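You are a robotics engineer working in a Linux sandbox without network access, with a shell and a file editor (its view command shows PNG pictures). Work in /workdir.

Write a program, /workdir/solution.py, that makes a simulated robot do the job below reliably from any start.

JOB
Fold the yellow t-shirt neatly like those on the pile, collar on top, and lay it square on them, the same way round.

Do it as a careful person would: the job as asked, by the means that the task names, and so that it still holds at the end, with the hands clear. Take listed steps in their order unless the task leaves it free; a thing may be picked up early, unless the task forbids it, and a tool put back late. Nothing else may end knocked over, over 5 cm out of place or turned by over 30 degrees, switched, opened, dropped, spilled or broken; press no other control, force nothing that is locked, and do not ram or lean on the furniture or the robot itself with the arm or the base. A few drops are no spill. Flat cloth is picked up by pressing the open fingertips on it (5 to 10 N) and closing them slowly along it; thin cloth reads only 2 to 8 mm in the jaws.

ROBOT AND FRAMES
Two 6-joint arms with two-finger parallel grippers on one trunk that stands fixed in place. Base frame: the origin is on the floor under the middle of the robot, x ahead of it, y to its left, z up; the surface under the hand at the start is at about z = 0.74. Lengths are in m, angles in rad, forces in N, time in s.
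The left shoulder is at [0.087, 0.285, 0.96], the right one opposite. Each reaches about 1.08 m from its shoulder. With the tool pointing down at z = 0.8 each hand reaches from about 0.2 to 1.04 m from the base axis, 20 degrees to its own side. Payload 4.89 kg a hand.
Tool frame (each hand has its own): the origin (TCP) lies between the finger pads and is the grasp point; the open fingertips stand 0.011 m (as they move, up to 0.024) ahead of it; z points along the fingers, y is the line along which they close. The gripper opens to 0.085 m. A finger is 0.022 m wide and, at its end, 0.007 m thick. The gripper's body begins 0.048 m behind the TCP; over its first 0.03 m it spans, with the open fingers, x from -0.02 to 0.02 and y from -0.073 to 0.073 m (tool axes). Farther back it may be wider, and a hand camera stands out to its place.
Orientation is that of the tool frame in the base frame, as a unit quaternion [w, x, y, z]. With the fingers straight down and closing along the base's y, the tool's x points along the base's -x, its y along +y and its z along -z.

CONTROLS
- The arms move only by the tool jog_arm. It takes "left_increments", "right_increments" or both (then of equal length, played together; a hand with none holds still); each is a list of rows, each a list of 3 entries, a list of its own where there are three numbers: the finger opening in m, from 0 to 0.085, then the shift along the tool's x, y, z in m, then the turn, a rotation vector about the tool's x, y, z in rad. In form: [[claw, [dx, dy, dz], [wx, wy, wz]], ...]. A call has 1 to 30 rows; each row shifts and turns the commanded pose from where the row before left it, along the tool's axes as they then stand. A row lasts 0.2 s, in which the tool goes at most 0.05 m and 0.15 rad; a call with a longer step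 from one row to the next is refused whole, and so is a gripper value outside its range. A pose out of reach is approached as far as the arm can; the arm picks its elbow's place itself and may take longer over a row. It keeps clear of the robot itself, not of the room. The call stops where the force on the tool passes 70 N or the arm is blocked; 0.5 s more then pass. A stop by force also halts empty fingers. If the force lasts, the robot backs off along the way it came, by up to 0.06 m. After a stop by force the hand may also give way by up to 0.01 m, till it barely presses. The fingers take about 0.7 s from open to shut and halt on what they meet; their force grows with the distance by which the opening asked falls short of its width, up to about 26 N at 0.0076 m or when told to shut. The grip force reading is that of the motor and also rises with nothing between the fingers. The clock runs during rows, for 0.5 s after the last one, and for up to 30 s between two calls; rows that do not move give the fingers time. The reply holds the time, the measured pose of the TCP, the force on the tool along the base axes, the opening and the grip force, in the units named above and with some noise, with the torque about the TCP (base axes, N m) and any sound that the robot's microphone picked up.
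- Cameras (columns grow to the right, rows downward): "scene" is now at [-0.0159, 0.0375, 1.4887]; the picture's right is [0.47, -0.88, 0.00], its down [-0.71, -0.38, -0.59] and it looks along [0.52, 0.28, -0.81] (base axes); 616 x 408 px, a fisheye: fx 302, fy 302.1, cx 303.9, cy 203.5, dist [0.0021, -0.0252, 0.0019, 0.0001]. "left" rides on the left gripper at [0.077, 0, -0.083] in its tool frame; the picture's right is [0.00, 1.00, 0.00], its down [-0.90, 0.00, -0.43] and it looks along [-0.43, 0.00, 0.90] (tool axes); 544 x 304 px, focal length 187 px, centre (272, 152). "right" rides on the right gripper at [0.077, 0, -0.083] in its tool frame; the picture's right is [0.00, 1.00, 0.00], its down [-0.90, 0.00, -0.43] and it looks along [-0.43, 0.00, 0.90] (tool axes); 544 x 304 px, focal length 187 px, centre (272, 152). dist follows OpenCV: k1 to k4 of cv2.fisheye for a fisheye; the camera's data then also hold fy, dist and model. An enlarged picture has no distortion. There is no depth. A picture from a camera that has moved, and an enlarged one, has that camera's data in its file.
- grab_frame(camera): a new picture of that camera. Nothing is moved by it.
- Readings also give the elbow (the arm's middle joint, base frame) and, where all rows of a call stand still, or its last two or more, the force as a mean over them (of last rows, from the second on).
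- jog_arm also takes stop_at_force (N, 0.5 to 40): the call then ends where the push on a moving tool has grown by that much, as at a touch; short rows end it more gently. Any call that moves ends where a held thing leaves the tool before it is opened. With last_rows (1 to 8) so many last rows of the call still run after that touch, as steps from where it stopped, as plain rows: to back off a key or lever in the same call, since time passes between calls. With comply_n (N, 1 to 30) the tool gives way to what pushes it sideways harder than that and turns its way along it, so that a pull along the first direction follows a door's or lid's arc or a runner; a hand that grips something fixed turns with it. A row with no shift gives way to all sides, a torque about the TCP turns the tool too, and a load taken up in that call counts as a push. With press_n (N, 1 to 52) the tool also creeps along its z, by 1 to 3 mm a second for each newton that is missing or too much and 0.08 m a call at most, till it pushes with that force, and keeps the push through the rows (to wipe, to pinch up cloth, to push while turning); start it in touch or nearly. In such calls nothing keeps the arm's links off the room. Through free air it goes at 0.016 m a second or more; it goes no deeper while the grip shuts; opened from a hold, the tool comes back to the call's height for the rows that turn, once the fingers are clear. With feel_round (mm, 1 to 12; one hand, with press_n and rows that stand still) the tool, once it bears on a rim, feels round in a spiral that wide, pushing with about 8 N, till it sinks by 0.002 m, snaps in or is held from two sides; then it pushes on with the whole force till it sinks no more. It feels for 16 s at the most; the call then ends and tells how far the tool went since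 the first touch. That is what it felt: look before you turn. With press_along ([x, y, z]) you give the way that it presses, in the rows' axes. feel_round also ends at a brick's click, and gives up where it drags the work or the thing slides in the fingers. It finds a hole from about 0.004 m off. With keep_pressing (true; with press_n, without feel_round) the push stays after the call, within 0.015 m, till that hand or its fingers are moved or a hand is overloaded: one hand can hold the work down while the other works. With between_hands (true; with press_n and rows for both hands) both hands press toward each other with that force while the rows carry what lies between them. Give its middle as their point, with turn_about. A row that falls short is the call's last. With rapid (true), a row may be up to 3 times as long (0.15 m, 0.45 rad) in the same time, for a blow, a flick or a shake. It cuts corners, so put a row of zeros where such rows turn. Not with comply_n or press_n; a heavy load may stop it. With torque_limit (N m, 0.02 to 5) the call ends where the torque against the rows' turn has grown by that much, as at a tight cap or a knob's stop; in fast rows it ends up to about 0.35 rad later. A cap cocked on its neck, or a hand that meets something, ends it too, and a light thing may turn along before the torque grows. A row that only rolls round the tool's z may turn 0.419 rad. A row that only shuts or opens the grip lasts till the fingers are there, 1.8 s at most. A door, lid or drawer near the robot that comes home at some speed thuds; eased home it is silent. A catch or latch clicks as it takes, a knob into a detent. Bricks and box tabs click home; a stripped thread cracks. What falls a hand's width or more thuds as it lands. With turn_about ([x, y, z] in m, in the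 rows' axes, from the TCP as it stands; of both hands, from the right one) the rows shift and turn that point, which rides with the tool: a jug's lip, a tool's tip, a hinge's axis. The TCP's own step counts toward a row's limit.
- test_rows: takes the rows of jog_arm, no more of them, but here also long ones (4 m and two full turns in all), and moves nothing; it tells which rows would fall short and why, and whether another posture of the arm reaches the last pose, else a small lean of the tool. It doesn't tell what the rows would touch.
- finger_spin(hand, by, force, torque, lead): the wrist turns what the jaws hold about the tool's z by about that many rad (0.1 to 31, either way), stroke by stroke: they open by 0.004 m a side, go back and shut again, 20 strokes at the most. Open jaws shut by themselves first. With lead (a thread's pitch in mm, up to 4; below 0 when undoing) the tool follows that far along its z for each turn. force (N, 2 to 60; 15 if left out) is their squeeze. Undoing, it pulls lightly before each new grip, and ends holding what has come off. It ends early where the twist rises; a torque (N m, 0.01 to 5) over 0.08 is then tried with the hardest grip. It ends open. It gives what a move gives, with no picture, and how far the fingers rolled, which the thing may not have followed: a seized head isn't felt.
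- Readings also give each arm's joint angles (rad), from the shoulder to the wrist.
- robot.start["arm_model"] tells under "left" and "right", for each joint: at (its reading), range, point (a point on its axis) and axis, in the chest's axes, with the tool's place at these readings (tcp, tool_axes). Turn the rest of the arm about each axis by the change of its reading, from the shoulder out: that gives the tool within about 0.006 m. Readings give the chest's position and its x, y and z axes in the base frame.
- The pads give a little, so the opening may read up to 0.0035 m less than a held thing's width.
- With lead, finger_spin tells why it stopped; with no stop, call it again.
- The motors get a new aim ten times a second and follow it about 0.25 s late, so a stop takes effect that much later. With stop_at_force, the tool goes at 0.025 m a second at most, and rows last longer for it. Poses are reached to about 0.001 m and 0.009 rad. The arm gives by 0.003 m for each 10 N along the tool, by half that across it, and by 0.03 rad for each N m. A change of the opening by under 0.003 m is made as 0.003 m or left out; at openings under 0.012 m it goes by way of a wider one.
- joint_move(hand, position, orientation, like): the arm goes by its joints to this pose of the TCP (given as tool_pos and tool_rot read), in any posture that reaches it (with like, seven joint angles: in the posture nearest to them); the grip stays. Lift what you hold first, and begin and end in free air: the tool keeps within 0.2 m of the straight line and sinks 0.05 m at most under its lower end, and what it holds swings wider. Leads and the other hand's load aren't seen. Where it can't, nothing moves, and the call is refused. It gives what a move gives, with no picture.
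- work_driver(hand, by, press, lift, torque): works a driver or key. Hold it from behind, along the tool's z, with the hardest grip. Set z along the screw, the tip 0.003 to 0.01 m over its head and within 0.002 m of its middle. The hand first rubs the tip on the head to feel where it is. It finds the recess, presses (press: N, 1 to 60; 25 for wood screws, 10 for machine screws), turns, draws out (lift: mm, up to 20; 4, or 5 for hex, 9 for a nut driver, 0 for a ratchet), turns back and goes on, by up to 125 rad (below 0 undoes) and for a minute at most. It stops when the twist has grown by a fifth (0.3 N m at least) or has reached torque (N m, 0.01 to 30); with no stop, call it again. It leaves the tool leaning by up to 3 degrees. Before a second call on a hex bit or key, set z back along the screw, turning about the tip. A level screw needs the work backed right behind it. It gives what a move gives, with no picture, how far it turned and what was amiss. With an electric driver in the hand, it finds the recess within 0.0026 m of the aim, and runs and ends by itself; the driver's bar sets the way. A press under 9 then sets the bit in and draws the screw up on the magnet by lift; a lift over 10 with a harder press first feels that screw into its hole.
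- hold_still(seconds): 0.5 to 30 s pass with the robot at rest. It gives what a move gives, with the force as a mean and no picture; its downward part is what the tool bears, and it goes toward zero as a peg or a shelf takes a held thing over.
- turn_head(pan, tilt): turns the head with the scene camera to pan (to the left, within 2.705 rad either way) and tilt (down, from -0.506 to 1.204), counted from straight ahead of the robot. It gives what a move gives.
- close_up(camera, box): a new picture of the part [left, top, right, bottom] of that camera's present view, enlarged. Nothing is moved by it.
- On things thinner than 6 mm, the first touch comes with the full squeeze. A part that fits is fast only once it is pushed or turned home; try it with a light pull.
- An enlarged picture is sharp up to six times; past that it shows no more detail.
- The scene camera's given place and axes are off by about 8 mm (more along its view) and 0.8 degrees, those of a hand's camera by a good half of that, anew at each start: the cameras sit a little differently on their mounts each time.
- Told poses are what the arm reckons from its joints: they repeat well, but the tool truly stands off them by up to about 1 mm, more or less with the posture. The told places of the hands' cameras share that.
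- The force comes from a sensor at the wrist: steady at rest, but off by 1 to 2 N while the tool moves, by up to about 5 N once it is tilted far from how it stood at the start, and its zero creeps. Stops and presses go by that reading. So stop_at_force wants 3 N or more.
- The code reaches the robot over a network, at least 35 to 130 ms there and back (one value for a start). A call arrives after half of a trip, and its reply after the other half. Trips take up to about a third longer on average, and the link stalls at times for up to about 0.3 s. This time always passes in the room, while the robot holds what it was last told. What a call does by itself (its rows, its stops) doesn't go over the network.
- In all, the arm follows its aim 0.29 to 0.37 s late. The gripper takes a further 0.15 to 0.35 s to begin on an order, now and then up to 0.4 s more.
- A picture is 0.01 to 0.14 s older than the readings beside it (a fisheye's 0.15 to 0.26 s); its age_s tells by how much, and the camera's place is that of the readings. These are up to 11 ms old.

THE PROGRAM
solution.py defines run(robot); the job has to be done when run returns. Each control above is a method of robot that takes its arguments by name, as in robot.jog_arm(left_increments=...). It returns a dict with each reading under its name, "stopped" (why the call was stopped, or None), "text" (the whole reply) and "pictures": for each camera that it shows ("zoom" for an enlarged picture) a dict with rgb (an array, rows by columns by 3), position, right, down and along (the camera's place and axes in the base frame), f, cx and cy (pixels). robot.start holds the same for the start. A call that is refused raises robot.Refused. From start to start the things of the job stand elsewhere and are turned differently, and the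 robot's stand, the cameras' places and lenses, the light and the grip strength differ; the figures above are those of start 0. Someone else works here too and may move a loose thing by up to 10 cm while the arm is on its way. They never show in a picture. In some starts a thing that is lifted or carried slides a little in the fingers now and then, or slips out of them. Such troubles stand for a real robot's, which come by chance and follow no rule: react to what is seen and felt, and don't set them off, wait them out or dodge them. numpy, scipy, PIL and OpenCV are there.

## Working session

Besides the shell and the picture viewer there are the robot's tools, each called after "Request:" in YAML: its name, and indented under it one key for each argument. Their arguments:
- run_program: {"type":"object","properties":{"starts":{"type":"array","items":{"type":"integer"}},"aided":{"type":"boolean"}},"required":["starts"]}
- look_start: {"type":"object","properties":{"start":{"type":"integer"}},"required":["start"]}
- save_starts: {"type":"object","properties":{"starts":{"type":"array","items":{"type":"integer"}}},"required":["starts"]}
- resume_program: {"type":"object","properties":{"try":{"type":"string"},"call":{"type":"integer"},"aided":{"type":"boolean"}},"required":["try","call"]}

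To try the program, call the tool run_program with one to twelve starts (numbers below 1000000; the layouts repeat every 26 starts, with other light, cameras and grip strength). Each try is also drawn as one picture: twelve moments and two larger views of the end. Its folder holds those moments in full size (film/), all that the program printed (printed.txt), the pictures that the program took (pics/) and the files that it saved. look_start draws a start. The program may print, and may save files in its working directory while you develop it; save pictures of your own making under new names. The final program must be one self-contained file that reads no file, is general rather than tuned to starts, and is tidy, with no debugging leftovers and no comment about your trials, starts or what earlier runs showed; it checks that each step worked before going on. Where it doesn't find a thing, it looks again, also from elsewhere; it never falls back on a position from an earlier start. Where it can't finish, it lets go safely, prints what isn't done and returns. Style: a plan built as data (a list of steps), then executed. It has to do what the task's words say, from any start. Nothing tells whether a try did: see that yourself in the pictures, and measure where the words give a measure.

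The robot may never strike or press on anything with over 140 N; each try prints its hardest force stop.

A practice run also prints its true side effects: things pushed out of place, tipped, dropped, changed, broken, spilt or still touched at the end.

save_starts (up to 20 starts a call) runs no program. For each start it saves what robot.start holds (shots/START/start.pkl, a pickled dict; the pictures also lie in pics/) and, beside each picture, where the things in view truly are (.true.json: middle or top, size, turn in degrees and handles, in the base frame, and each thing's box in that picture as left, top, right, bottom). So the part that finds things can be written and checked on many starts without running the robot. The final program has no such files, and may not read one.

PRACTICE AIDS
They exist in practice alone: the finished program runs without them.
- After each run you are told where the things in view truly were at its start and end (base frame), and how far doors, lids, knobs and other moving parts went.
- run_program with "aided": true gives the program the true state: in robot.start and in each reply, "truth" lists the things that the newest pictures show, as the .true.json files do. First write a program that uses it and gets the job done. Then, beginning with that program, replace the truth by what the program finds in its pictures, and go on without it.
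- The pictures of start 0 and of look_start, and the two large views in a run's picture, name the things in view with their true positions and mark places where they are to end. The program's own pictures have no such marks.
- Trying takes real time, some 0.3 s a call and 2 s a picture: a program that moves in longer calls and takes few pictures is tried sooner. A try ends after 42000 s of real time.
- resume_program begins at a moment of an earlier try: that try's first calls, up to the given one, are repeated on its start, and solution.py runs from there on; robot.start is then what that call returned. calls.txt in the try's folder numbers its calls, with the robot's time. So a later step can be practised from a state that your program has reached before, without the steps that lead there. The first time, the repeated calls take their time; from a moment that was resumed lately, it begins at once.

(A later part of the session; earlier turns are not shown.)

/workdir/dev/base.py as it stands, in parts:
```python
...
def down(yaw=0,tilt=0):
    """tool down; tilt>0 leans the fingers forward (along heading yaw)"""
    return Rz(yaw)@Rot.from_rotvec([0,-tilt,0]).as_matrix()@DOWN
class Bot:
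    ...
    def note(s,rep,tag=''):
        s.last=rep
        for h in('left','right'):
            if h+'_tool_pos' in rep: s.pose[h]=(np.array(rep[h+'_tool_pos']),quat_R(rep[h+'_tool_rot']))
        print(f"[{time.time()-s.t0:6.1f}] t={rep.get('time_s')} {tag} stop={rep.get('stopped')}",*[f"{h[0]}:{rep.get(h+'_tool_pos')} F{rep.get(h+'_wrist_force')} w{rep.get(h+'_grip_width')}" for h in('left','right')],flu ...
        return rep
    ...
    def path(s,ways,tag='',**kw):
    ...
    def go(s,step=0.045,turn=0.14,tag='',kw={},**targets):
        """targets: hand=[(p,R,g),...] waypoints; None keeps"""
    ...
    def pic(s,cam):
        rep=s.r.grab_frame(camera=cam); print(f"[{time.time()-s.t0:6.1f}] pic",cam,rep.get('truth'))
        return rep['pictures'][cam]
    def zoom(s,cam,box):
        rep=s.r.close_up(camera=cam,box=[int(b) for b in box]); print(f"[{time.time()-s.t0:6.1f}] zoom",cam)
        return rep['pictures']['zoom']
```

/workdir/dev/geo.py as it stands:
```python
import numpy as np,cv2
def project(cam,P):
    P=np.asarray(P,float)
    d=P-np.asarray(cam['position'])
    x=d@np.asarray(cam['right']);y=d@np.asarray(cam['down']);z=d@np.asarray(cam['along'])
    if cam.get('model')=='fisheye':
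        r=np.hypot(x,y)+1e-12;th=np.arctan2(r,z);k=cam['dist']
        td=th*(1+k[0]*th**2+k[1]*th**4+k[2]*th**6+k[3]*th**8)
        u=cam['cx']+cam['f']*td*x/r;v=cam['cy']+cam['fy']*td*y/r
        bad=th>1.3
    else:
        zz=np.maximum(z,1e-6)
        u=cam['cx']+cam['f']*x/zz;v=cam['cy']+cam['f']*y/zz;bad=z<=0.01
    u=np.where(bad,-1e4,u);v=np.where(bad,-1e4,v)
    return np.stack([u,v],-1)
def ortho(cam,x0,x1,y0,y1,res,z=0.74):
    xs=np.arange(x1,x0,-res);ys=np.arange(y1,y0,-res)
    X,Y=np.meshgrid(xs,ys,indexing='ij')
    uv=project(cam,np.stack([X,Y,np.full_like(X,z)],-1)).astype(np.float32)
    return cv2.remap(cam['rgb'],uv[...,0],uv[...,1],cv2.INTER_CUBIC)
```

```bash
cd /workdir; ls -R runs/004_start3; cut -c1-400 runs/004_start3/printed.txt | head -70; cat runs/004_start3/calls.txt
```

```text
runs/004_start3:
calls.txt
film
film.png
pics
printed.txt
solution.py

runs/004_start3/film:
00_0s.png
01_0s.png
02_5s.png
03_5s.png
04_12s.png
05_12s.png
06_17s.png
07_17s.png
08_17s.png
09_17s.png
10_17s.png
11_17s.png

runs/004_start3/pics:
000_left.json
000_left.png
000_right.json
000_right.png
000_scene.json
000_scene.png
003_left.json
003_left.png
004_zoom.json
004_zoom.png
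005_right.json
005_right.png
006_zoom.json
006_zoom.png
007_scene.json
007_scene.png
008_zoom.json
008_zoom.png
016_scene.json
016_scene.png
/workdir/runs/004_start3 ['.link', 'solution.py', 'printed.txt', 'pics'] True 2
[{'name': 'yellow t-shirt', 'centre': [0.593, 0.069, 0.774], 'corners': [[0.49, 0.083, 0.743], [0.582, -0.025, 0.759], [0.687, 0.06, 0.793], [0.552, 0.175, 0.749]], 'top_z': 0.855, 'own_corners': [[0.576, 0.036, 0.741], [0.576, 0.096, 0.741], [0.546, 0.158, 0.741], [0.644, 0.026, 0.741]], 'lies_open': 0.17, 'neck': [0.589, 0.1, 0.803]}]
[   1.8] t=1.2  stop=None l:[0.5951, 0.1943, 1.0088] F[0.0, 0.1, 0.0] w0.0852 r:[0.5675, -0.2439, 1.1093] F[0.1, 0.0, 0.0] w0.0852
time_s: 1.2
left_tool_pos: [0.5951, 0.1943, 1.0088]
left_tool_rot: [0.0, 0.0, 1.0, 0.0]
left_wrist_force: [0.0, 0.1, 0.0]
left_wrist_torque: [-0.01, 0.0, 0.01]
left_grip_width: 0.0852
left_gripper_force: 0.1
left_joint angles: [0.166, 0.22, 0.0, 1.672, 1.892, 1.571, 0.166]
left_elbow: [0.1502, 0.3979, 1.3751]
right_tool_pos: [0.5675, -0.2439, 1.1093]
right_tool_rot: [0.0, 0.0, 1.0, 0.0]
right_wrist_force: [0.1, 0.0, 0.0]
right_wrist_torque: [0.0, 0.02, 0.0]
right_grip_width: 0.0852
right_gripper_force: 0.0
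right_joint angles: [0.082, 0.07, 0.0, 1.585, 1.655, 1.571, 0.082]
right_elbow: [0.089, -0.4111, 1.3842]
chest position: [-0.0, -0.0001, 0.9602]
chest axes: [[1.0, 0.0, 0.0], [0.0, 1.0, 0.0], [0.0, 0.0, 1.0]]
head pan, tilt: [0.002, 0.899] dict_keys([])
[   6.7] t=4.2  stop=None l:[0.6225, 0.0898, 0.9999] F[-0.2, -0.8, -0.1] w0.0852 r:[0.5494, -0.5493, 1.0497] F[-0.3, 2.1, -1.5] w0.0852
time_s: 4.2
left_tool_pos: [0.6225, 0.0898, 0.9999]
left_tool_rot: [-0.149, 0.001, 0.989, 0.0]
left_wrist_force: [-0.2, -0.8, -0.1]
left_wrist_torque: [0.09, -0.04, -0.01]
left_grip_width: 0.0852
left_gripper_force: 0.0
left_joint angles: [0.291, 0.543, 0.0, 1.192, 1.449, 1.487, 0.279]
left_elbow: [0.2683, 0.35, 1.3241]
right_tool_pos: [0.5494, -0.5493, 1.0497]
right_tool_rot: [-0.148, 0.001, 0.989, 0.003]
right_wrist_force: [-0.3, 2.1, -1.5]
right_wrist_torque: [-0.3, 0.01, 0.08]
right_grip_width: 0.0852
right_gripper_force: 0.0
right_joint angles: [-0.464, 0.183, 0.0, 1.567, 1.482, 1.698, -0.445]
right_elbow: [0.132, -0.4479, 1.378]
left joints allow a turn about the tool's z of: [3.316, -2.793]
right joints allow a turn about the tool's z of: [3.491, -2.618]
chest position: [-0.0, -0.0001, 0.9602]
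chest axes: [[1.0, 0.0, 0.0], [0.0, 1.0, 0.0], [0.0, 0.0, 1.0]]
head pan, tilt: [0.002, 0.899] dict_keys([])
[   7.5] pic left [{'name': 'yellow t-shirt', 'centre': [0.593, 0.069, 0.774], 'corners': [[0.49, 0.083, 0.743], [0.582, -0.025, 0.759], [0.687, 0.06, 0.793], [0.552, 0.175, 0.749]], 'top_z': 0.855, 'own_corners': [[0.576, 0.036, 0.741], [0.576, 0.096, 0.741], [0.546, 0.158, 0.741], [0.644, 0.026, 0.741]], 'lies_open': 0.17, 'neck': [0.589, 0.1, 0.803]}, {'name': 'folded red t-shirt', 'centre': [0
[   8.0] zoom left
{'position': array([0.574, 0.09 , 1.102]), 'right': array([0.003, 1.   , 0.001]), 'down': array([ 0.989, -0.003,  0.146]), 'along': array([ 0.146,  0.   , -0.989]), 'f': 355.0, 'cx': 294.8, 'cy': 184.3, 'age_s': 0.021, 'rgb': (304, 544, 3)}
[   8.7] pic right [{'name': 'yellow t-shirt', 'centre': [0.593, 0.069, 0.774], 'corners': [[0.49, 0.083, 0.743], [0.582, -0.025, 0.759], [0.687, 0.06, 0.793], [0.552, 0.175, 0.749]], 'top_z': 0.855, 'own_corners': [[0.576, 0.036, 0.741], [0.576, 0.096, 0.741], [0.546, 0.158, 0.741], [0.644, 0.026, 0.741]], 'lies_open': 0.17, 'neck': [0.589, 0.1, 0.803]}, {'name': 'folded red t-shirt', 'centre': [
[   9.4] zoom right
[  11.0] pic scene [{'name': 'yellow t-shirt', 'centre': [0.593, 0.069, 0.774], 'corners': [[0.49, 0.083, 0.743], [0.582, -0.025, 0.759], [0.687, 0.06, 0.793], [0.552, 0.175, 0.749]], 'top_z': 0.855, 'own_corners': [[0.576, 0.036, 0.741], [0.576, 0.096, 0.741], [0.546, 0.158, 0.741], [0.644, 0.026, 0.741]], 'lies_open': 0.17, 'neck': [0.589, 0.1, 0.803]}, {'name': 'folded red t-shirt', 'centre': [
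[  12.3] zoom scene
{'position': array([-0.004,  0.   ,  1.492]), 'right': array([ 0.001, -1.   ,  0.   ]), 'down': array([-0.783, -0.001, -0.622]), 'along': array([ 0.622,  0.001, -0.783]), 'f': 1501.9, 'cx': 427.9, 'cy': 347.4, 'age_s': 0.219, 'rgb': (616, 616, 3)}
[  14.0] t=6.3  stop=None l:[0.6131, 0.0695, 0.9003] F[0.0, -0.2, 0.5] w0.0852 r:[0.5493, -0.5493, 1.0497] F[-0.1, 2.3, -1.3] w0.0852
[  22.5] t=8.0  stop=None l:[0.6129, 0.0683, 0.81] F[-0.3, 0.1, 0.9] w0.0852 r:[0.5503, -0.5493, 1.0499] F[-0.1, 2.1, -1.5] w0.0852
[  71.3] t=11.8  stop=None l:[0.613, 0.0682, 0.8097] F[0.0, 0.1, 0.6] w0.0048 r:[0.5503, -0.5493, 1.0499] F[0.0, 2.2, -1.2] w0.0852
[ 126.9] t=15.3  stop=None l:[0.6132, 0.0687, 1.3302] F[0.2, -0.3, -0.7] w0.0048 r:[0.5503, -0.5495, 1.0499] F[0.7, 1.8, -1.5] w0.0852
[ 150.5] t=16.9  stop=None l:[0.6131, 0.0684, 1.3302] F[0.2, -0.3, -0.5] w0.0048 r:[0.5503, -0.5493, 1.0499] F[0.8, 1.9, -1.2] w0.0852
[ 154.5] pic scene [{'name': 'yellow t-shirt', 'centre': [0.613, 0.069, 1.225], 'corners': [[0.494, 0.059, 1.139], [0.68, 0.001, 1.155], [0.717, 0.087, 1.164], [0.502, 0.105, 1.137]], 'top_z': 1.373, 'own_corners': [[0.605, 0.029, 1.051], [0.576, 0.079, 1.074], [0.574, 0.119, 1.165], [0.688, 0.113, 1.154]], 'lies_open': 0.15, 'neck': [0.588, 0.093, 1.294]}, {'name': 'folded red t-shirt', 'centre':
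1 1.2 s turn_head
2 4.2 s jog_arm
3 4.3 s grab_frame
4 4.4 s close_up
5 4.5 s grab_frame
6 4.7 s close_up
7 4.8 s grab_frame
8 4.9 s close_up
9 6.3 s jog_arm
10 8.0 s jog_arm
11 11.8 s jog_arm
12 15.3 s jog_arm
13 16.9 s hold_still
14 17.0 s grab_frame
```

View /workdir/runs/004_start3/film.png

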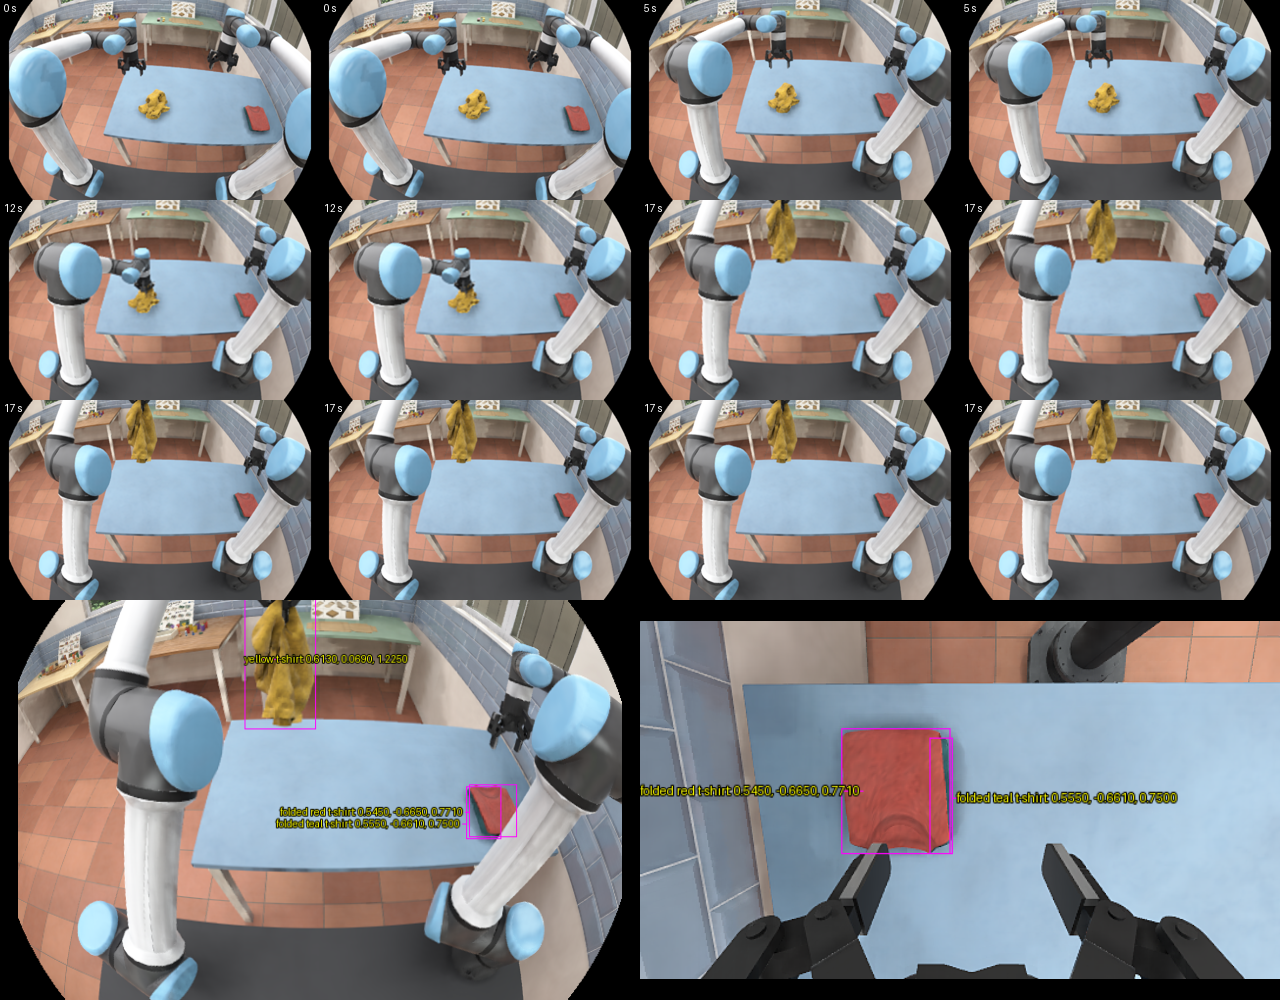

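```bash
cd /workdir; python3 -c "
import cv2,numpy as np
d='runs/004_start3/pics/'
a=cv2.resize(cv2.imread(d+'004_zoom.png'),None,fx=2,fy=2,interpolation=cv2.INTER_CUBIC);b=cv2.resize(cv2.imread(d+'006_zoom.png'),None,fx=2,fy=2,interpolation=cv2.INTER_CUBIC);c=cv2.imread(d+'008_zoom.png')
g=np.zeros((1216,1088+616,3),np.uint8);g[:608,:1088]=a;g[608:,:1088]=b;g[:616,1088:]=c
g[620:620+408,1088:]=cv2.imread(d+'016_scene.png')
cv2.imwrite('dev/v.png',g)"
```

```text
(no output)
```

View /workdir/dev/v.png

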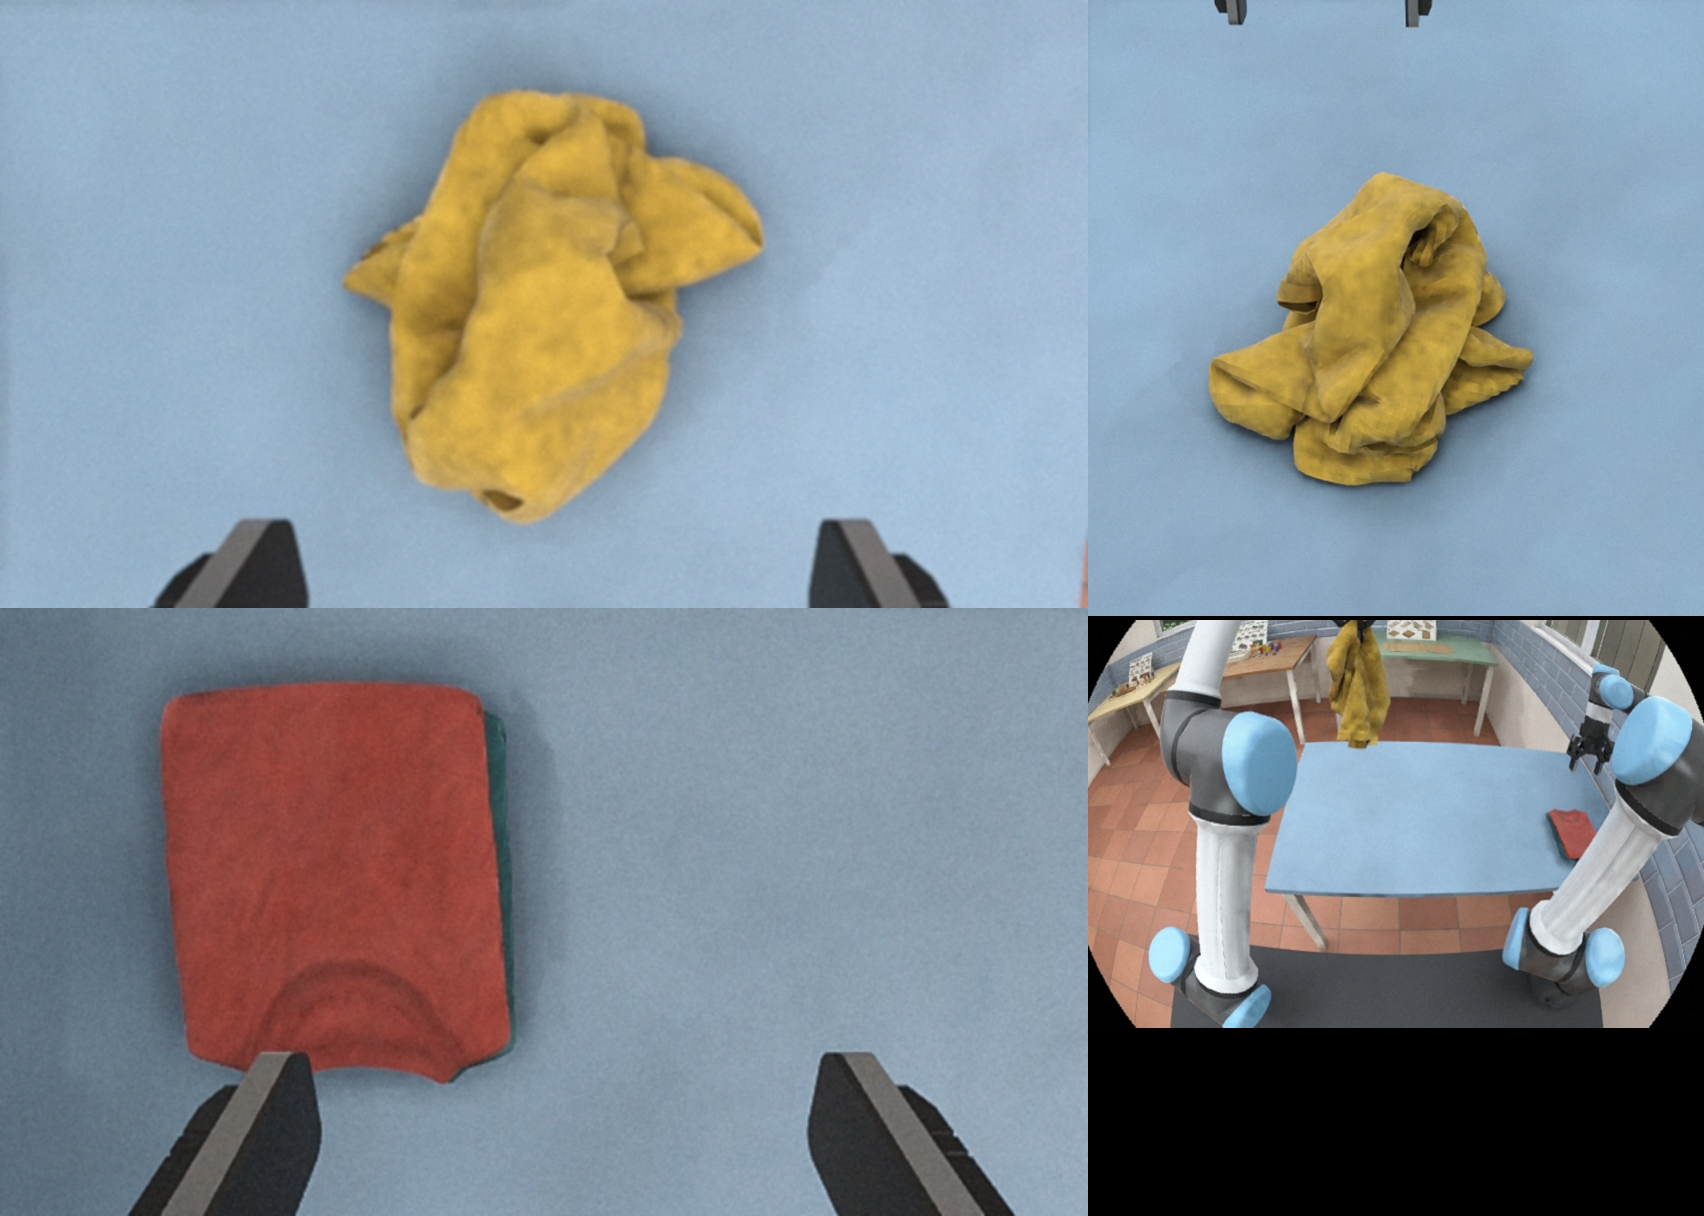

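```bash
cd /workdir; cat >> dev/base.py <<'E'
def tee(rep):
    for t in rep.get('truth') or []:
        if 'yellow' in t['name']: return t
def show(rep):
    t=tee(rep)
    if t: print('   TRUTH',{k:t[k] for k in('centre','top_z','own_corners','neck','lies_open')},flush=True)
def _pic(s,cam):
    rep=s.r.grab_frame(camera=cam); print(f"[{time.time()-s.t0:6.1f}] pic",cam); show(rep); s.seen=rep
    return rep['pictures'][cam]
Bot.pic=_pic
def _look(s,cam,P,half):
    p=s.last_pic[cam]
E
cat > solution.py <<'E'
import sys,os
sys.path.insert(0,'/workdir/dev')
from base import *
from geo import *
def run(robot):
    print(time.strftime('%X'))
    b=Bot(robot)
    t=tee(robot.start); c=np.array(t['centre']); oc=np.array(t['own_corners'])
    L,R=oc[2].copy(),oc[3].copy()
    u=(L-R)/np.linalg.norm(L-R)
    gl=L-0.022*u; gr=R+0.022*u
    yaw=np.arctan2(u[1],u[0])-np.pi/2
    robot.turn_head(pan=0.0,tilt=0.65)
    RL=down(yaw-np.pi/2); RR=down(yaw+np.pi/2)
    up=np.array([0,0,1.])
    at=lambda p,z:np.array([p[0],p[1],z])
    b.go(left=[(at(gl+0.05*u,0.95),RL,0.05),(at(gl,0.80),RL,0.05)],right=[(at(gr-0.05*u,0.95),RR,0.05),(at(gr,0.80),RR,0.05)])
    b.go(left=(at(gl,0.764),),right=(at(gr,0.764),),step=0.02)
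    b.pic('left'); b.pic('right')
    b.go(left=[(None,None,g) for g in(0.04,0.03,0.02,0.01,0,0)],right=[(None,None,g) for g in(0.04,0.03,0.02,0.01,0,0)],kw=dict(press_n=6))
    m=np.array([0.60,-0.1*0+c[1]-0.05,1.30]); ey=np.array([0,1.,0])
    b.go(left=[(at(gl+0.05*u,0.9),),(m+0.2*ey,down(-np.pi/2))],right=[(at(gr-0.05*u,0.9),),(m-0.2*ey,down(np.pi/2))])
    b.pic('scene')
    for w in(0.24,0.27,0.29,0.31,0.33):
        rep=b.go(left=(m+w*ey,),right=(m-w*ey,))
        if rep['right_wrist_force'][1]-rep['left_wrist_force'][1]>8: break
    b.pic('scene'); b.zoom('scene',[150,0,450,300])
    print(time.strftime('%X'))
E
```

```text
(no output)
```

Request:
run_program:
  starts: [3,6,13]
  aided: true

```text
start 3: the program ran to its end; ended at 21 s after 15 calls; force stops 0; side effects: wj tee is still touched; picture: runs/005_start3/film.png
truly, at the start (base frame, m): yellow t-shirt middle [0.593, 0.069, 0.774], its own corners (two of the hem, then the upper outer ends) [[0.576, 0.036, 0.741], [0.576, 0.096, 0.741], [0.546, 0.158, 0.741], [0.644, 0.026, 0.741]], the middle of its top edge [0.589, 0.1, 0.803], 17% lying open
truly, at the end (base frame, m): yellow t-shirt middle [0.597, -0.302, 1.181], its own corners (two of the hem, then the upper outer ends) [[0.602, -0.363, 1.079], [0.576, -0.3, 1.007], [0.568, -0.217, 1.033], [0.609, -0.373, 1.255]], the middle of its top edge [0.603, -0.291, 1.147], 13% lying open
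23:15:40
[  13.9] t=6.0  stop=None l:[0.5586, 0.1408, 0.7999] F[-0.2, 0.2, 0.5] w0.0504 r:[0.6311, 0.0435, 0.7993] F[-0.4, -0.3, 0.5] w0.0504
[  38.2] t=7.2  stop=None l:[0.5598, 0.1397, 0.7671] F[-1.1, 0.5, 9.0] w0.0512 r:[0.6314, 0.0442, 0.7707] F[-0.1, -0.2, 13.3] w0.0516
[  42.7] pic left
   TRUTH {'centre': [0.595, 0.073, 0.758], 'top_z': 0.813, 'own_corners': [[0.575, 0.036, 0.741], [0.574, 0.096, 0.741], [0.545, 0.159, 0.741], [0.644, 0.026, 0.741]], 'neck': [0.592, 0.131, 0.761], 'lies_open': 0.18}
[  46.7] pic right
   TRUTH {'centre': [0.595, 0.073, 0.758], 'top_z': 0.813, 'own_corners': [[0.575, 0.036, 0.741], [0.574, 0.096, 0.741], [0.545, 0.159, 0.741], [0.644, 0.026, 0.741]], 'neck': [0.592, 0.131, 0.761], 'lies_open': 0.18}
[ 219.2] t=12.5  stop=None l:[0.5601, 0.1399, 0.7693] F[-0.7, -1.3, 7.2] w0.0076 r:[0.631, 0.044, 0.7773] F[-0.7, 1.6, 6.1] w0.0104
[ 312.3] t=15.8  stop=stopped in row 12 (left hand): the held thing left the tool; the commanded pose is now the measured one l:[0.5825, 0.2096, 1.2095] F[-0.2, 0.0, -0.2] w0.0 r:[0.615, -0.1398, 1.2095] F[-0.1, 0.1, -0.7] w0.0088
[ 315.4] pic scene
   TRUTH {'centre': [0.615, -0.136, 1.091], 'top_z': 1.218, 'own_corners': [[0.62, -0.195, 0.99], [0.602, -0.142, 0.919], [0.591, -0.105, 0.941], [0.624, -0.201, 1.165]], 'neck': [0.621, -0.122, 1.058], 'lies_open': 0.11}
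[ 341.8] t=17.2  stop=None l:[0.6003, 0.2595, 1.2992] F[-0.1, -0.3, -0.8] w0.0 r:[0.6005, -0.2212, 1.2996] F[0.1, 0.6, -0.8] w0.0088
[ 364.0] t=18.2  stop=None l:[0.6, 0.289, 1.3012] F[0.0, -0.4, 0.0] w0.0 r:[0.5987, -0.2504, 1.3005] F[0.1, 0.6, 0.1] w0.0088
[ 383.8] t=19.1  stop=None l:[0.6002, 0.3083, 1.3003] F[-0.1, 0.0, 0.2] w0.0 r:[0.6009, -0.2715, 1.2999] F[0.0, 0.5, -0.4] w0.0088
[ 402.1] t=20.1  stop=None l:[0.5997, 0.3296, 1.2993] F[-0.1, -0.2, 0.1] w0.0 r:[0.5999, -0.2906, 1.3006] F[0.2, 0.1, -0.4] w0.0088
[ 419.2] t=21.1  stop=None l:[0.5998, 0.3491, 1.3001] F[0.2, -0.3, 0.4] w0.0 r:[0.5999, -0.3117, 1.2997] F[-0.1, 1.0, 0.2] w0.0088
[ 423.0] pic scene
   TRUTH {'centre': [0.597, -0.302, 1.181], 'top_z': 1.309, 'own_corners': [[0.603, -0.359, 1.077], [0.582, -0.292, 1.008], [0.567, -0.244, 1.031], [0.609, -0.373, 1.255]], 'neck': [0.603, -0.289, 1.147], 'lies_open': 0.12}
[ 427.9] zoom scene
23:22:48

start 6: the program ran to its end; ended at 20 s after 15 calls; force stops 0; side effects: wj tee is still touched; picture: runs/005_start6/film.png
truly, at the start (base frame, m): yellow t-shirt middle [0.563, 0.04, 0.774], its own corners (two of the hem, then the upper outer ends) [[0.545, 0.008, 0.741], [0.547, 0.067, 0.741], [0.52, 0.13, 0.741], [0.613, -0.005, 0.741]], the middle of its top edge [0.561, 0.071, 0.803], 17% lying open
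truly, at the end (base frame, m): yellow t-shirt middle [0.598, -0.332, 1.18], its own corners (two of the hem, then the upper outer ends) [[0.597, -0.388, 1.077], [0.584, -0.318, 1.006], [0.599, -0.263, 1.028], [0.6, -0.399, 1.254]], the middle of its top edge [0.598, -0.325, 1.147], 13% lying open
23:15:44
[  14.3] t=5.9  stop=None l:[0.5323, 0.1119, 0.8008] F[0.1, 1.0, 0.5] w0.0505 r:[0.6, 0.0132, 0.8004] F[0.1, 0.3, 0.6] w0.0505
[  37.6] t=7.0  stop=None l:[0.5325, 0.1118, 0.7667] F[-0.5, 1.4, 8.3] w0.0508 r:[0.601, 0.0139, 0.7705] F[-0.4, -0.2, 15.2] w0.0512
[  40.6] pic left
   TRUTH {'centre': [0.566, 0.044, 0.758], 'top_z': 0.813, 'own_corners': [[0.545, 0.008, 0.741], [0.545, 0.068, 0.741], [0.519, 0.131, 0.741], [0.613, -0.005, 0.741]], 'neck': [0.568, 0.1, 0.761], 'lies_open': 0.19}
[  44.1] pic right
   TRUTH {'centre': [0.566, 0.044, 0.758], 'top_z': 0.813, 'own_corners': [[0.545, 0.008, 0.741], [0.545, 0.068, 0.741], [0.519, 0.131, 0.741], [0.613, -0.005, 0.741]], 'neck': [0.568, 0.1, 0.761], 'lies_open': 0.19}
[ 198.7] t=11.7  stop=None l:[0.533, 0.1115, 0.7695] F[-0.1, -0.3, 5.6] w0.0068 r:[0.6003, 0.0134, 0.7773] F[-0.5, 0.1, 6.9] w0.0099
[ 289.4] t=14.9  stop=stopped in row 13 (left hand): the held thing left the tool; the commanded pose is now the measured one l:[0.5819, 0.1828, 1.2289] F[-0.4, 0.8, -0.1] w0.0 r:[0.6076, -0.1802, 1.2279] F[0.2, 0.2, -0.9] w0.0084
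[ 292.6] pic scene
   TRUTH {'centre': [0.605, -0.174, 1.109], 'top_z': 1.238, 'own_corners': [[0.591, -0.229, 1.006], [0.58, -0.166, 0.935], [0.609, -0.116, 0.955], [0.606, -0.238, 1.183]], 'neck': [0.601, -0.169, 1.077], 'lies_open': 0.12}
[ 320.3] t=16.3  stop=None l:[0.5994, 0.2305, 1.3005] F[0.0, 1.1, 0.4] w0.0 r:[0.5997, -0.2496, 1.3004] F[-0.1, 0.7, -0.8] w0.0084
[ 338.8] t=17.2  stop=None l:[0.5995, 0.2593, 1.2997] F[0.3, 0.4, -0.1] w0.0 r:[0.5994, -0.2806, 1.3007] F[0.1, 0.8, -0.9] w0.0084
[ 359.9] t=18.1  stop=None l:[0.6003, 0.2802, 1.2996] F[0.4, 0.4, 0.0] w0.0 r:[0.6007, -0.2993, 1.3] F[-0.2, 0.5, -0.3] w0.0084
[ 377.7] t=19.0  stop=None l:[0.6006, 0.3, 1.3002] F[-0.1, 0.3, -0.1] w0.0 r:[0.6001, -0.32, 1.2992] F[-0.1, 0.5, -0.4] w0.0084
[ 394.3] t=19.9  stop=None l:[0.5993, 0.32, 1.3005] F[0.1, 0.5, -0.2] w0.0 r:[0.6, -0.3402, 1.3008] F[-0.1, 0.8, -0.6] w0.0084
[ 397.1] pic scene
   TRUTH {'centre': [0.599, -0.334, 1.18], 'top_z': 1.31, 'own_corners': [[0.6, -0.388, 1.077], [0.582, -0.326, 1.007], [0.597, -0.277, 1.026], [0.6, -0.399, 1.254]], 'neck': [0.597, -0.325, 1.147], 'lies_open': 0.12}
[ 400.7] zoom scene
23:22:24

start 13: the program ran to its end; ended at 19 s after 15 calls; force stops 0; side effects: wj tee is still touched; picture: runs/005_start13/film.png
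truly, at the start (base frame, m): yellow t-shirt middle [0.505, 0.079, 0.774], its own corners (two of the hem, then the upper outer ends) [[0.496, 0.043, 0.741], [0.483, 0.101, 0.741], [0.441, 0.155, 0.741], [0.565, 0.048, 0.741]], the middle of its top edge [0.495, 0.108, 0.803], 18% lying open
truly, at the end (base frame, m): yellow t-shirt middle [0.595, -0.29, 1.182], its own corners (two of the hem, then the upper outer ends) [[0.589, -0.352, 1.078], [0.612, -0.303, 1.008], [0.554, -0.223, 1.036], [0.592, -0.352, 1.26]], the middle of its top edge [0.592, -0.27, 1.149], 11% lying open
23:15:44
[  15.1] t=6.3  stop=None l:[0.4568, 0.141, 0.8009] F[-0.3, 0.2, 0.6] w0.0504 r:[0.5489, 0.0631, 0.7994] F[0.8, 0.2, 0.5] w0.0504
[  34.5] t=7.5  stop=None l:[0.4587, 0.1401, 0.7666] F[-2.2, 0.5, 9.7] w0.0512 r:[0.5492, 0.0629, 0.7701] F[-0.7, 0.3, 13.8] w0.0512
[  36.6] pic left
   TRUTH {'centre': [0.506, 0.083, 0.759], 'top_z': 0.814, 'own_corners': [[0.496, 0.043, 0.741], [0.481, 0.101, 0.741], [0.44, 0.156, 0.741], [0.565, 0.048, 0.741]], 'neck': [0.495, 0.137, 0.762], 'lies_open': 0.18}
[  38.6] pic right
   TRUTH {'centre': [0.506, 0.083, 0.759], 'top_z': 0.814, 'own_corners': [[0.496, 0.043, 0.741], [0.481, 0.101, 0.741], [0.44, 0.156, 0.741], [0.565, 0.048, 0.741]], 'neck': [0.495, 0.137, 0.762], 'lies_open': 0.18}
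[ 146.2] t=10.8  stop=None l:[0.4584, 0.1399, 0.7695] F[0.6, 0.2, 5.9] w0.0068 r:[0.5485, 0.0629, 0.7767] F[0.3, 1.4, 7.0] w0.0096
[ 237.9] t=14.2  stop=stopped in row 14 (left hand): the held thing left the tool; the commanded pose is now the measured one l:[0.5917, 0.2243, 1.2799] F[-0.3, -0.4, 0.0] w0.0 r:[0.6028, -0.1607, 1.2785] F[-0.3, 0.2, -0.4] w0.0081
[ 241.2] pic scene
   TRUTH {'centre': [0.593, -0.148, 1.162], 'top_z': 1.288, 'own_corners': [[0.579, -0.209, 1.059], [0.599, -0.174, 0.988], [0.544, -0.073, 1.019], [0.595, -0.211, 1.24]], 'neck': [0.587, -0.131, 1.129], 'lies_open': 0.12}
[ 262.4] t=15.4  stop=None l:[0.5999, 0.2693, 1.3] F[-0.1, 0.0, 0.0] w0.0 r:[0.5997, -0.2107, 1.3006] F[0.2, -0.1, -0.9] w0.0081
[ 280.1] t=16.4  stop=None l:[0.6002, 0.2986, 1.2996] F[-0.1, -0.6, 0.5] w0.0 r:[0.5999, -0.2418, 1.3001] F[0.0, 0.2, -1.2] w0.0081
[ 296.1] t=17.3  stop=None l:[0.6, 0.3197, 1.3007] F[-0.8, -0.3, -0.1] w0.0 r:[0.6, -0.2602, 1.2995] F[-0.2, 0.4, -0.6] w0.0081
[ 311.1] t=18.2  stop=None l:[0.6001, 0.3391, 1.3] F[0.4, -0.1, 0.3] w0.0 r:[0.5999, -0.281, 1.3003] F[-0.5, 1.1, -0.9] w0.0081
[ 327.4] t=19.1  stop=None l:[0.6, 0.359, 1.3] F[-0.4, 0.0, 0.0] w0.0 r:[0.6002, -0.3015, 1.2997] F[0.6, 0.3, -0.7] w0.0081
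[ 329.4] pic scene
   TRUTH {'centre': [0.595, -0.291, 1.182], 'top_z': 1.309, 'own_corners': [[0.59, -0.35, 1.078], [0.619, -0.302, 1.01], [0.551, -0.24, 1.035], [0.593, -0.352, 1.26]], 'neck': [0.592, -0.272, 1.149], 'lies_open': 0.11}
[ 334.8] zoom scene
23:21:19
```

```bash
cd /workdir; ls runs/005_start3/pics; cat > dev/m.py <<'E'
#!/usr/bin/env python3
"""montage: m.py cols height files..."""
import sys,cv2,numpy as np
cols=int(sys.argv[1]);H=int(sys.argv[2]);fs=sys.argv[3:]
ims=[]
for f in fs:
    a=cv2.imread(f)
    if a is None: print('missing',f);continue
    s=H/a.shape[0]
    a=cv2.resize(a,None,fx=s,fy=s,interpolation=cv2.INTER_AREA if s<1 else cv2.INTER_CUBIC)
    t=f.replace('runs/','').replace('/pics','').replace('.png','').replace('start','s')
    cv2.putText(a,t,(4,14),0,0.45,(0,0,0),3);cv2.putText(a,t,(4,14),0,0.45,(255,255,255),1)
    ims.append(a)
rows=[np.hstack([i[:H] for i in ims[k:k+cols]]) for k in range(0,len(ims),cols)]
W=max(r.shape[1] for r in rows)
g=np.vstack([np.pad(r,((0,0),(0,W-r.shape[1]),(0,0))) for r in rows])
cv2.imwrite('/workdir/dev/v.png',g);print(g.shape)
E
python3 dev/m.py 3 400 runs/005_start3/pics/0{03,04,05,06,07,08,09}*.png runs/005_start3/pics/01*.png runs/005_start3/pics/02*.png
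```

```text
000_left.json
000_left.png
000_right.json
000_right.png
000_scene.json
000_scene.png
005_left.json
005_left.png
006_right.json
006_right.png
010_scene.json
010_scene.png
017_scene.json
017_scene.png
018_zoom.json
018_zoom.png
missing runs/005_start3/pics/003*.png
missing runs/005_start3/pics/004*.png
missing runs/005_start3/pics/007*.png
missing runs/005_start3/pics/008*.png
missing runs/005_start3/pics/009*.png
missing runs/005_start3/pics/02*.png
(800, 2036, 3)[ WARN:0@0.009] global loadsave.cpp:275 findDecoder imread_('runs/005_start3/pics/003*.png'): can't open/read file: check file path/integrity
[ WARN:0@0.009] global loadsave.cpp:275 findDecoder imread_('runs/005_start3/pics/004*.png'): can't open/read file: check file path/integrity
[ WARN:0@0.028] global loadsave.cpp:275 findDecoder imread_('runs/005_start3/pics/007*.png'): can't open/read file: check file path/integrity
[ WARN:0@0.028] global loadsave.cpp:275 findDecoder imread_('runs/005_start3/pics/008*.png'): can't open/read file: check file path/integrity
[ WARN:0@0.028] global loadsave.cpp:275 findDecoder imread_('runs/005_start3/pics/009*.png'): can't open/read file: check file path/integrity
[ WARN:0@0.065] global loadsave.cpp:275 findDecoder imread_('runs/005_start3/pics/02*.png'): can't open/read file: check file path/integrity
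```

View /workdir/dev/v.png

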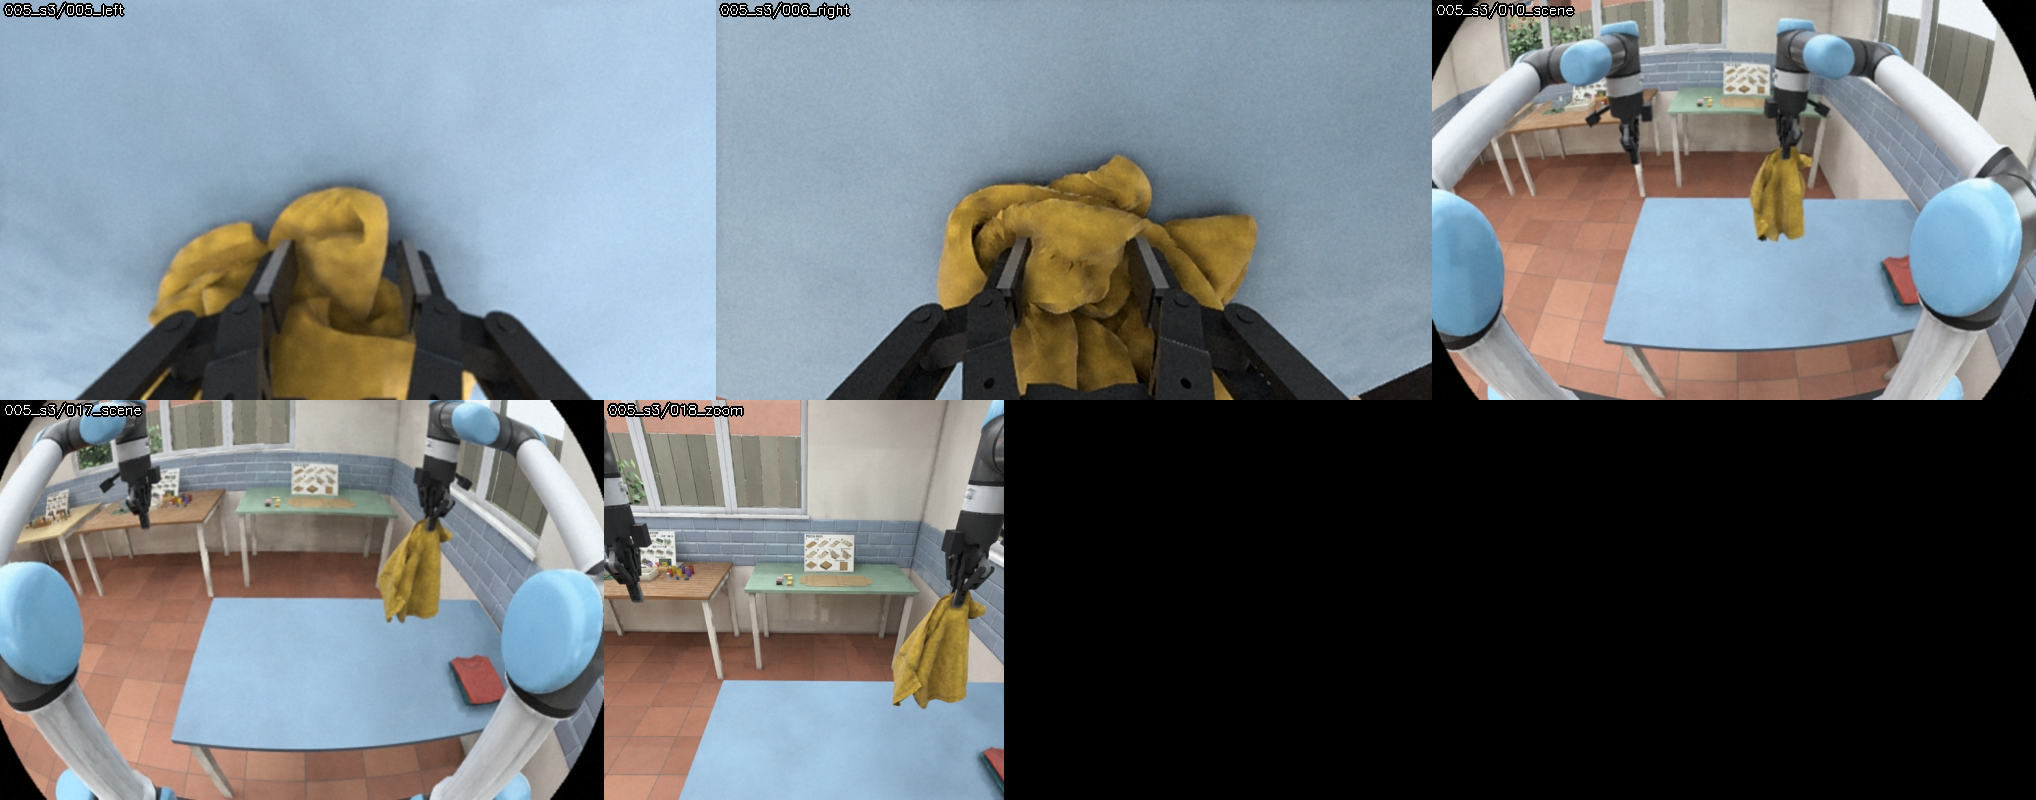

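```bash
cd /workdir; cat >> dev/base.py <<'E'
def START():
    import re
    return int(re.search(r'start(\d+)',os.getcwd()).group(1))
at=lambda p,z:np.array([p[0],p[1],z])
TZ=0.74
def ext(w): return 0.024-0.013*(w/0.085)**2
def pinch(b,grasps,opening=0.04,mode='press',depth=0.0,above=0.83):
    """grasps: hand->(xy,R)"""
    b.go(**{h:[(at(p,max(above,0.0)),R,opening),(at(p,TZ+ext(opening)+0.02),)] for h,(p,R) in grasps.items()},tag='above')
    if mode=='press':
        b.go(**{h:(at(p,TZ+ext(opening)+0.003),) for h,(p,R) in grasps.items()},tag='down')
        b.go(**{h:[(None,None,g) for g in(opening,0)] for h in grasps},kw=dict(press_n=6),tag='close')
    else:
        ways={}
        for h,(p,R) in grasps.items():
            w=[(at(p,TZ+ext(opening)+depth+0.006),R,opening),(at(p,TZ+ext(opening)+depth),R,opening)]
            for k,g in enumerate(np.linspace(opening,0,5)[1:]):
                w.append((at(p,TZ+ext(min(opening,g+0.01))+depth+0.0002*k),R,g))
            w+= [(at(p,TZ+ext(0)+depth+0.001+0.0003*k),R,0) for k in range(2)]
            ways[h]=w
        b.path(ways,tag='close')
E
cat > solution.py <<'E'
import sys,os
sys.path.insert(0,'/workdir/dev')
from base import *
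from geo import *
V={3:('press',0.04,0),29:('pos',0.04,0.0),55:('pos',0.03,0.0),81:('pos',0.05,0.002),107:('press',0.03,0),133:('pos',0.04,-0.001)}
def run(robot):
    mode,op,depth=V[START()]
    print(time.strftime('%X'),mode,op,depth)
    b=Bot(robot)
    t=tee(robot.start); c=np.array(t['centre']); oc=np.array(t['own_corners'])
    robot.turn_head(pan=0.0,tilt=0.7)
    if START()==3:
        for g in (0.085,0.06,0.04,0.02,0.0):
            b.go(right=([0.55,-0.3,0.775],down(0),g))
            b.go(right=([0.55,-0.3,0.74],down(0),g),step=0.002,kw=dict(stop_at_force=4),tag=f'touch {g}')
            b.note(robot.hold_still(seconds=0.5))
    L=oc[2]; u=L-c; u[2]=0; u/=np.linalg.norm(u)
    gl=L-0.012*u
    yaw=np.arctan2(u[1],u[0])+np.pi
    b.go(right=([0.55,-0.35,1.0],down(np.pi/2),0.04),left=(at(gl,0.95),down(yaw),op))
    pinch(b,{'left':(gl,down(yaw))},op,mode,depth)
    b.go(left=[(at(gl,1.0),),([0.62,-0.15,1.36],down(-np.pi/2))],tag='lift')
    b.pic('scene'); b.zoom('scene',[250,0,500,250])
    t=tee(b.seen); oc=np.array(t['own_corners']); k=np.argmin(oc[:,2]); Ln=1.36-oc[k,2]; print('lowest',k,Ln)
    b.go(left=[([0.62,-0.18,TZ+Ln-0.02],),([0.62,-0.18+0.35*Ln,TZ+0.6*Ln],),([0.62,-0.18+0.9*Ln,0.85],)],tag='drag')
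    b.pic('scene'); b.pic('right')
    t=tee(b.seen); oc=np.array(t['own_corners'])
    u=oc[k]-np.array(t['centre']); u[2]=0; u/=np.linalg.norm(u); gr=oc[k]-0.015*u
    pinch(b,{'right':(gr,down(np.pi/2))},op,mode,depth)
    b.pic('right')
    m=np.array([0.72,0.03,1.15]); ey=np.array([0,1.,0]); w=Ln/2-0.03
    b.go(left=(m+w*ey,),right=(m-w*ey,),tag='lift2')
    for w in(Ln/2-0.015,Ln/2,Ln/2+0.01):
        rep=b.go(left=(m+w*ey,),right=(m-w*ey,))
        if rep['right_wrist_force'][1]-rep['left_wrist_force'][1]>4: break
    b.pic('scene'); b.zoom('scene',[160,0,460,300])
    m1=np.array([0.72,0.03,0.98]); m2=np.array([0.45,0.03,0.78]); w-=0.01
    b.go(left=[(m1+w*ey,),(m2+w*ey,),(None,None,0.04),(m2+w*ey+[0,0.05,0.2],)],right=[(m1-w*ey,),(m2-w*ey,),(None,None,0.04),(m2-w*ey+[0,-0.05,0.2],)],tag='lay')
    b.go(left=([0.62,0.04,1.15],down(0,-0.4),0.085),right=([0.5,-0.5,1.1],down(0)))
    b.pic('scene'); b.pic('left')
    print(time.strftime('%X'))
E
```

```text
(no output)
```

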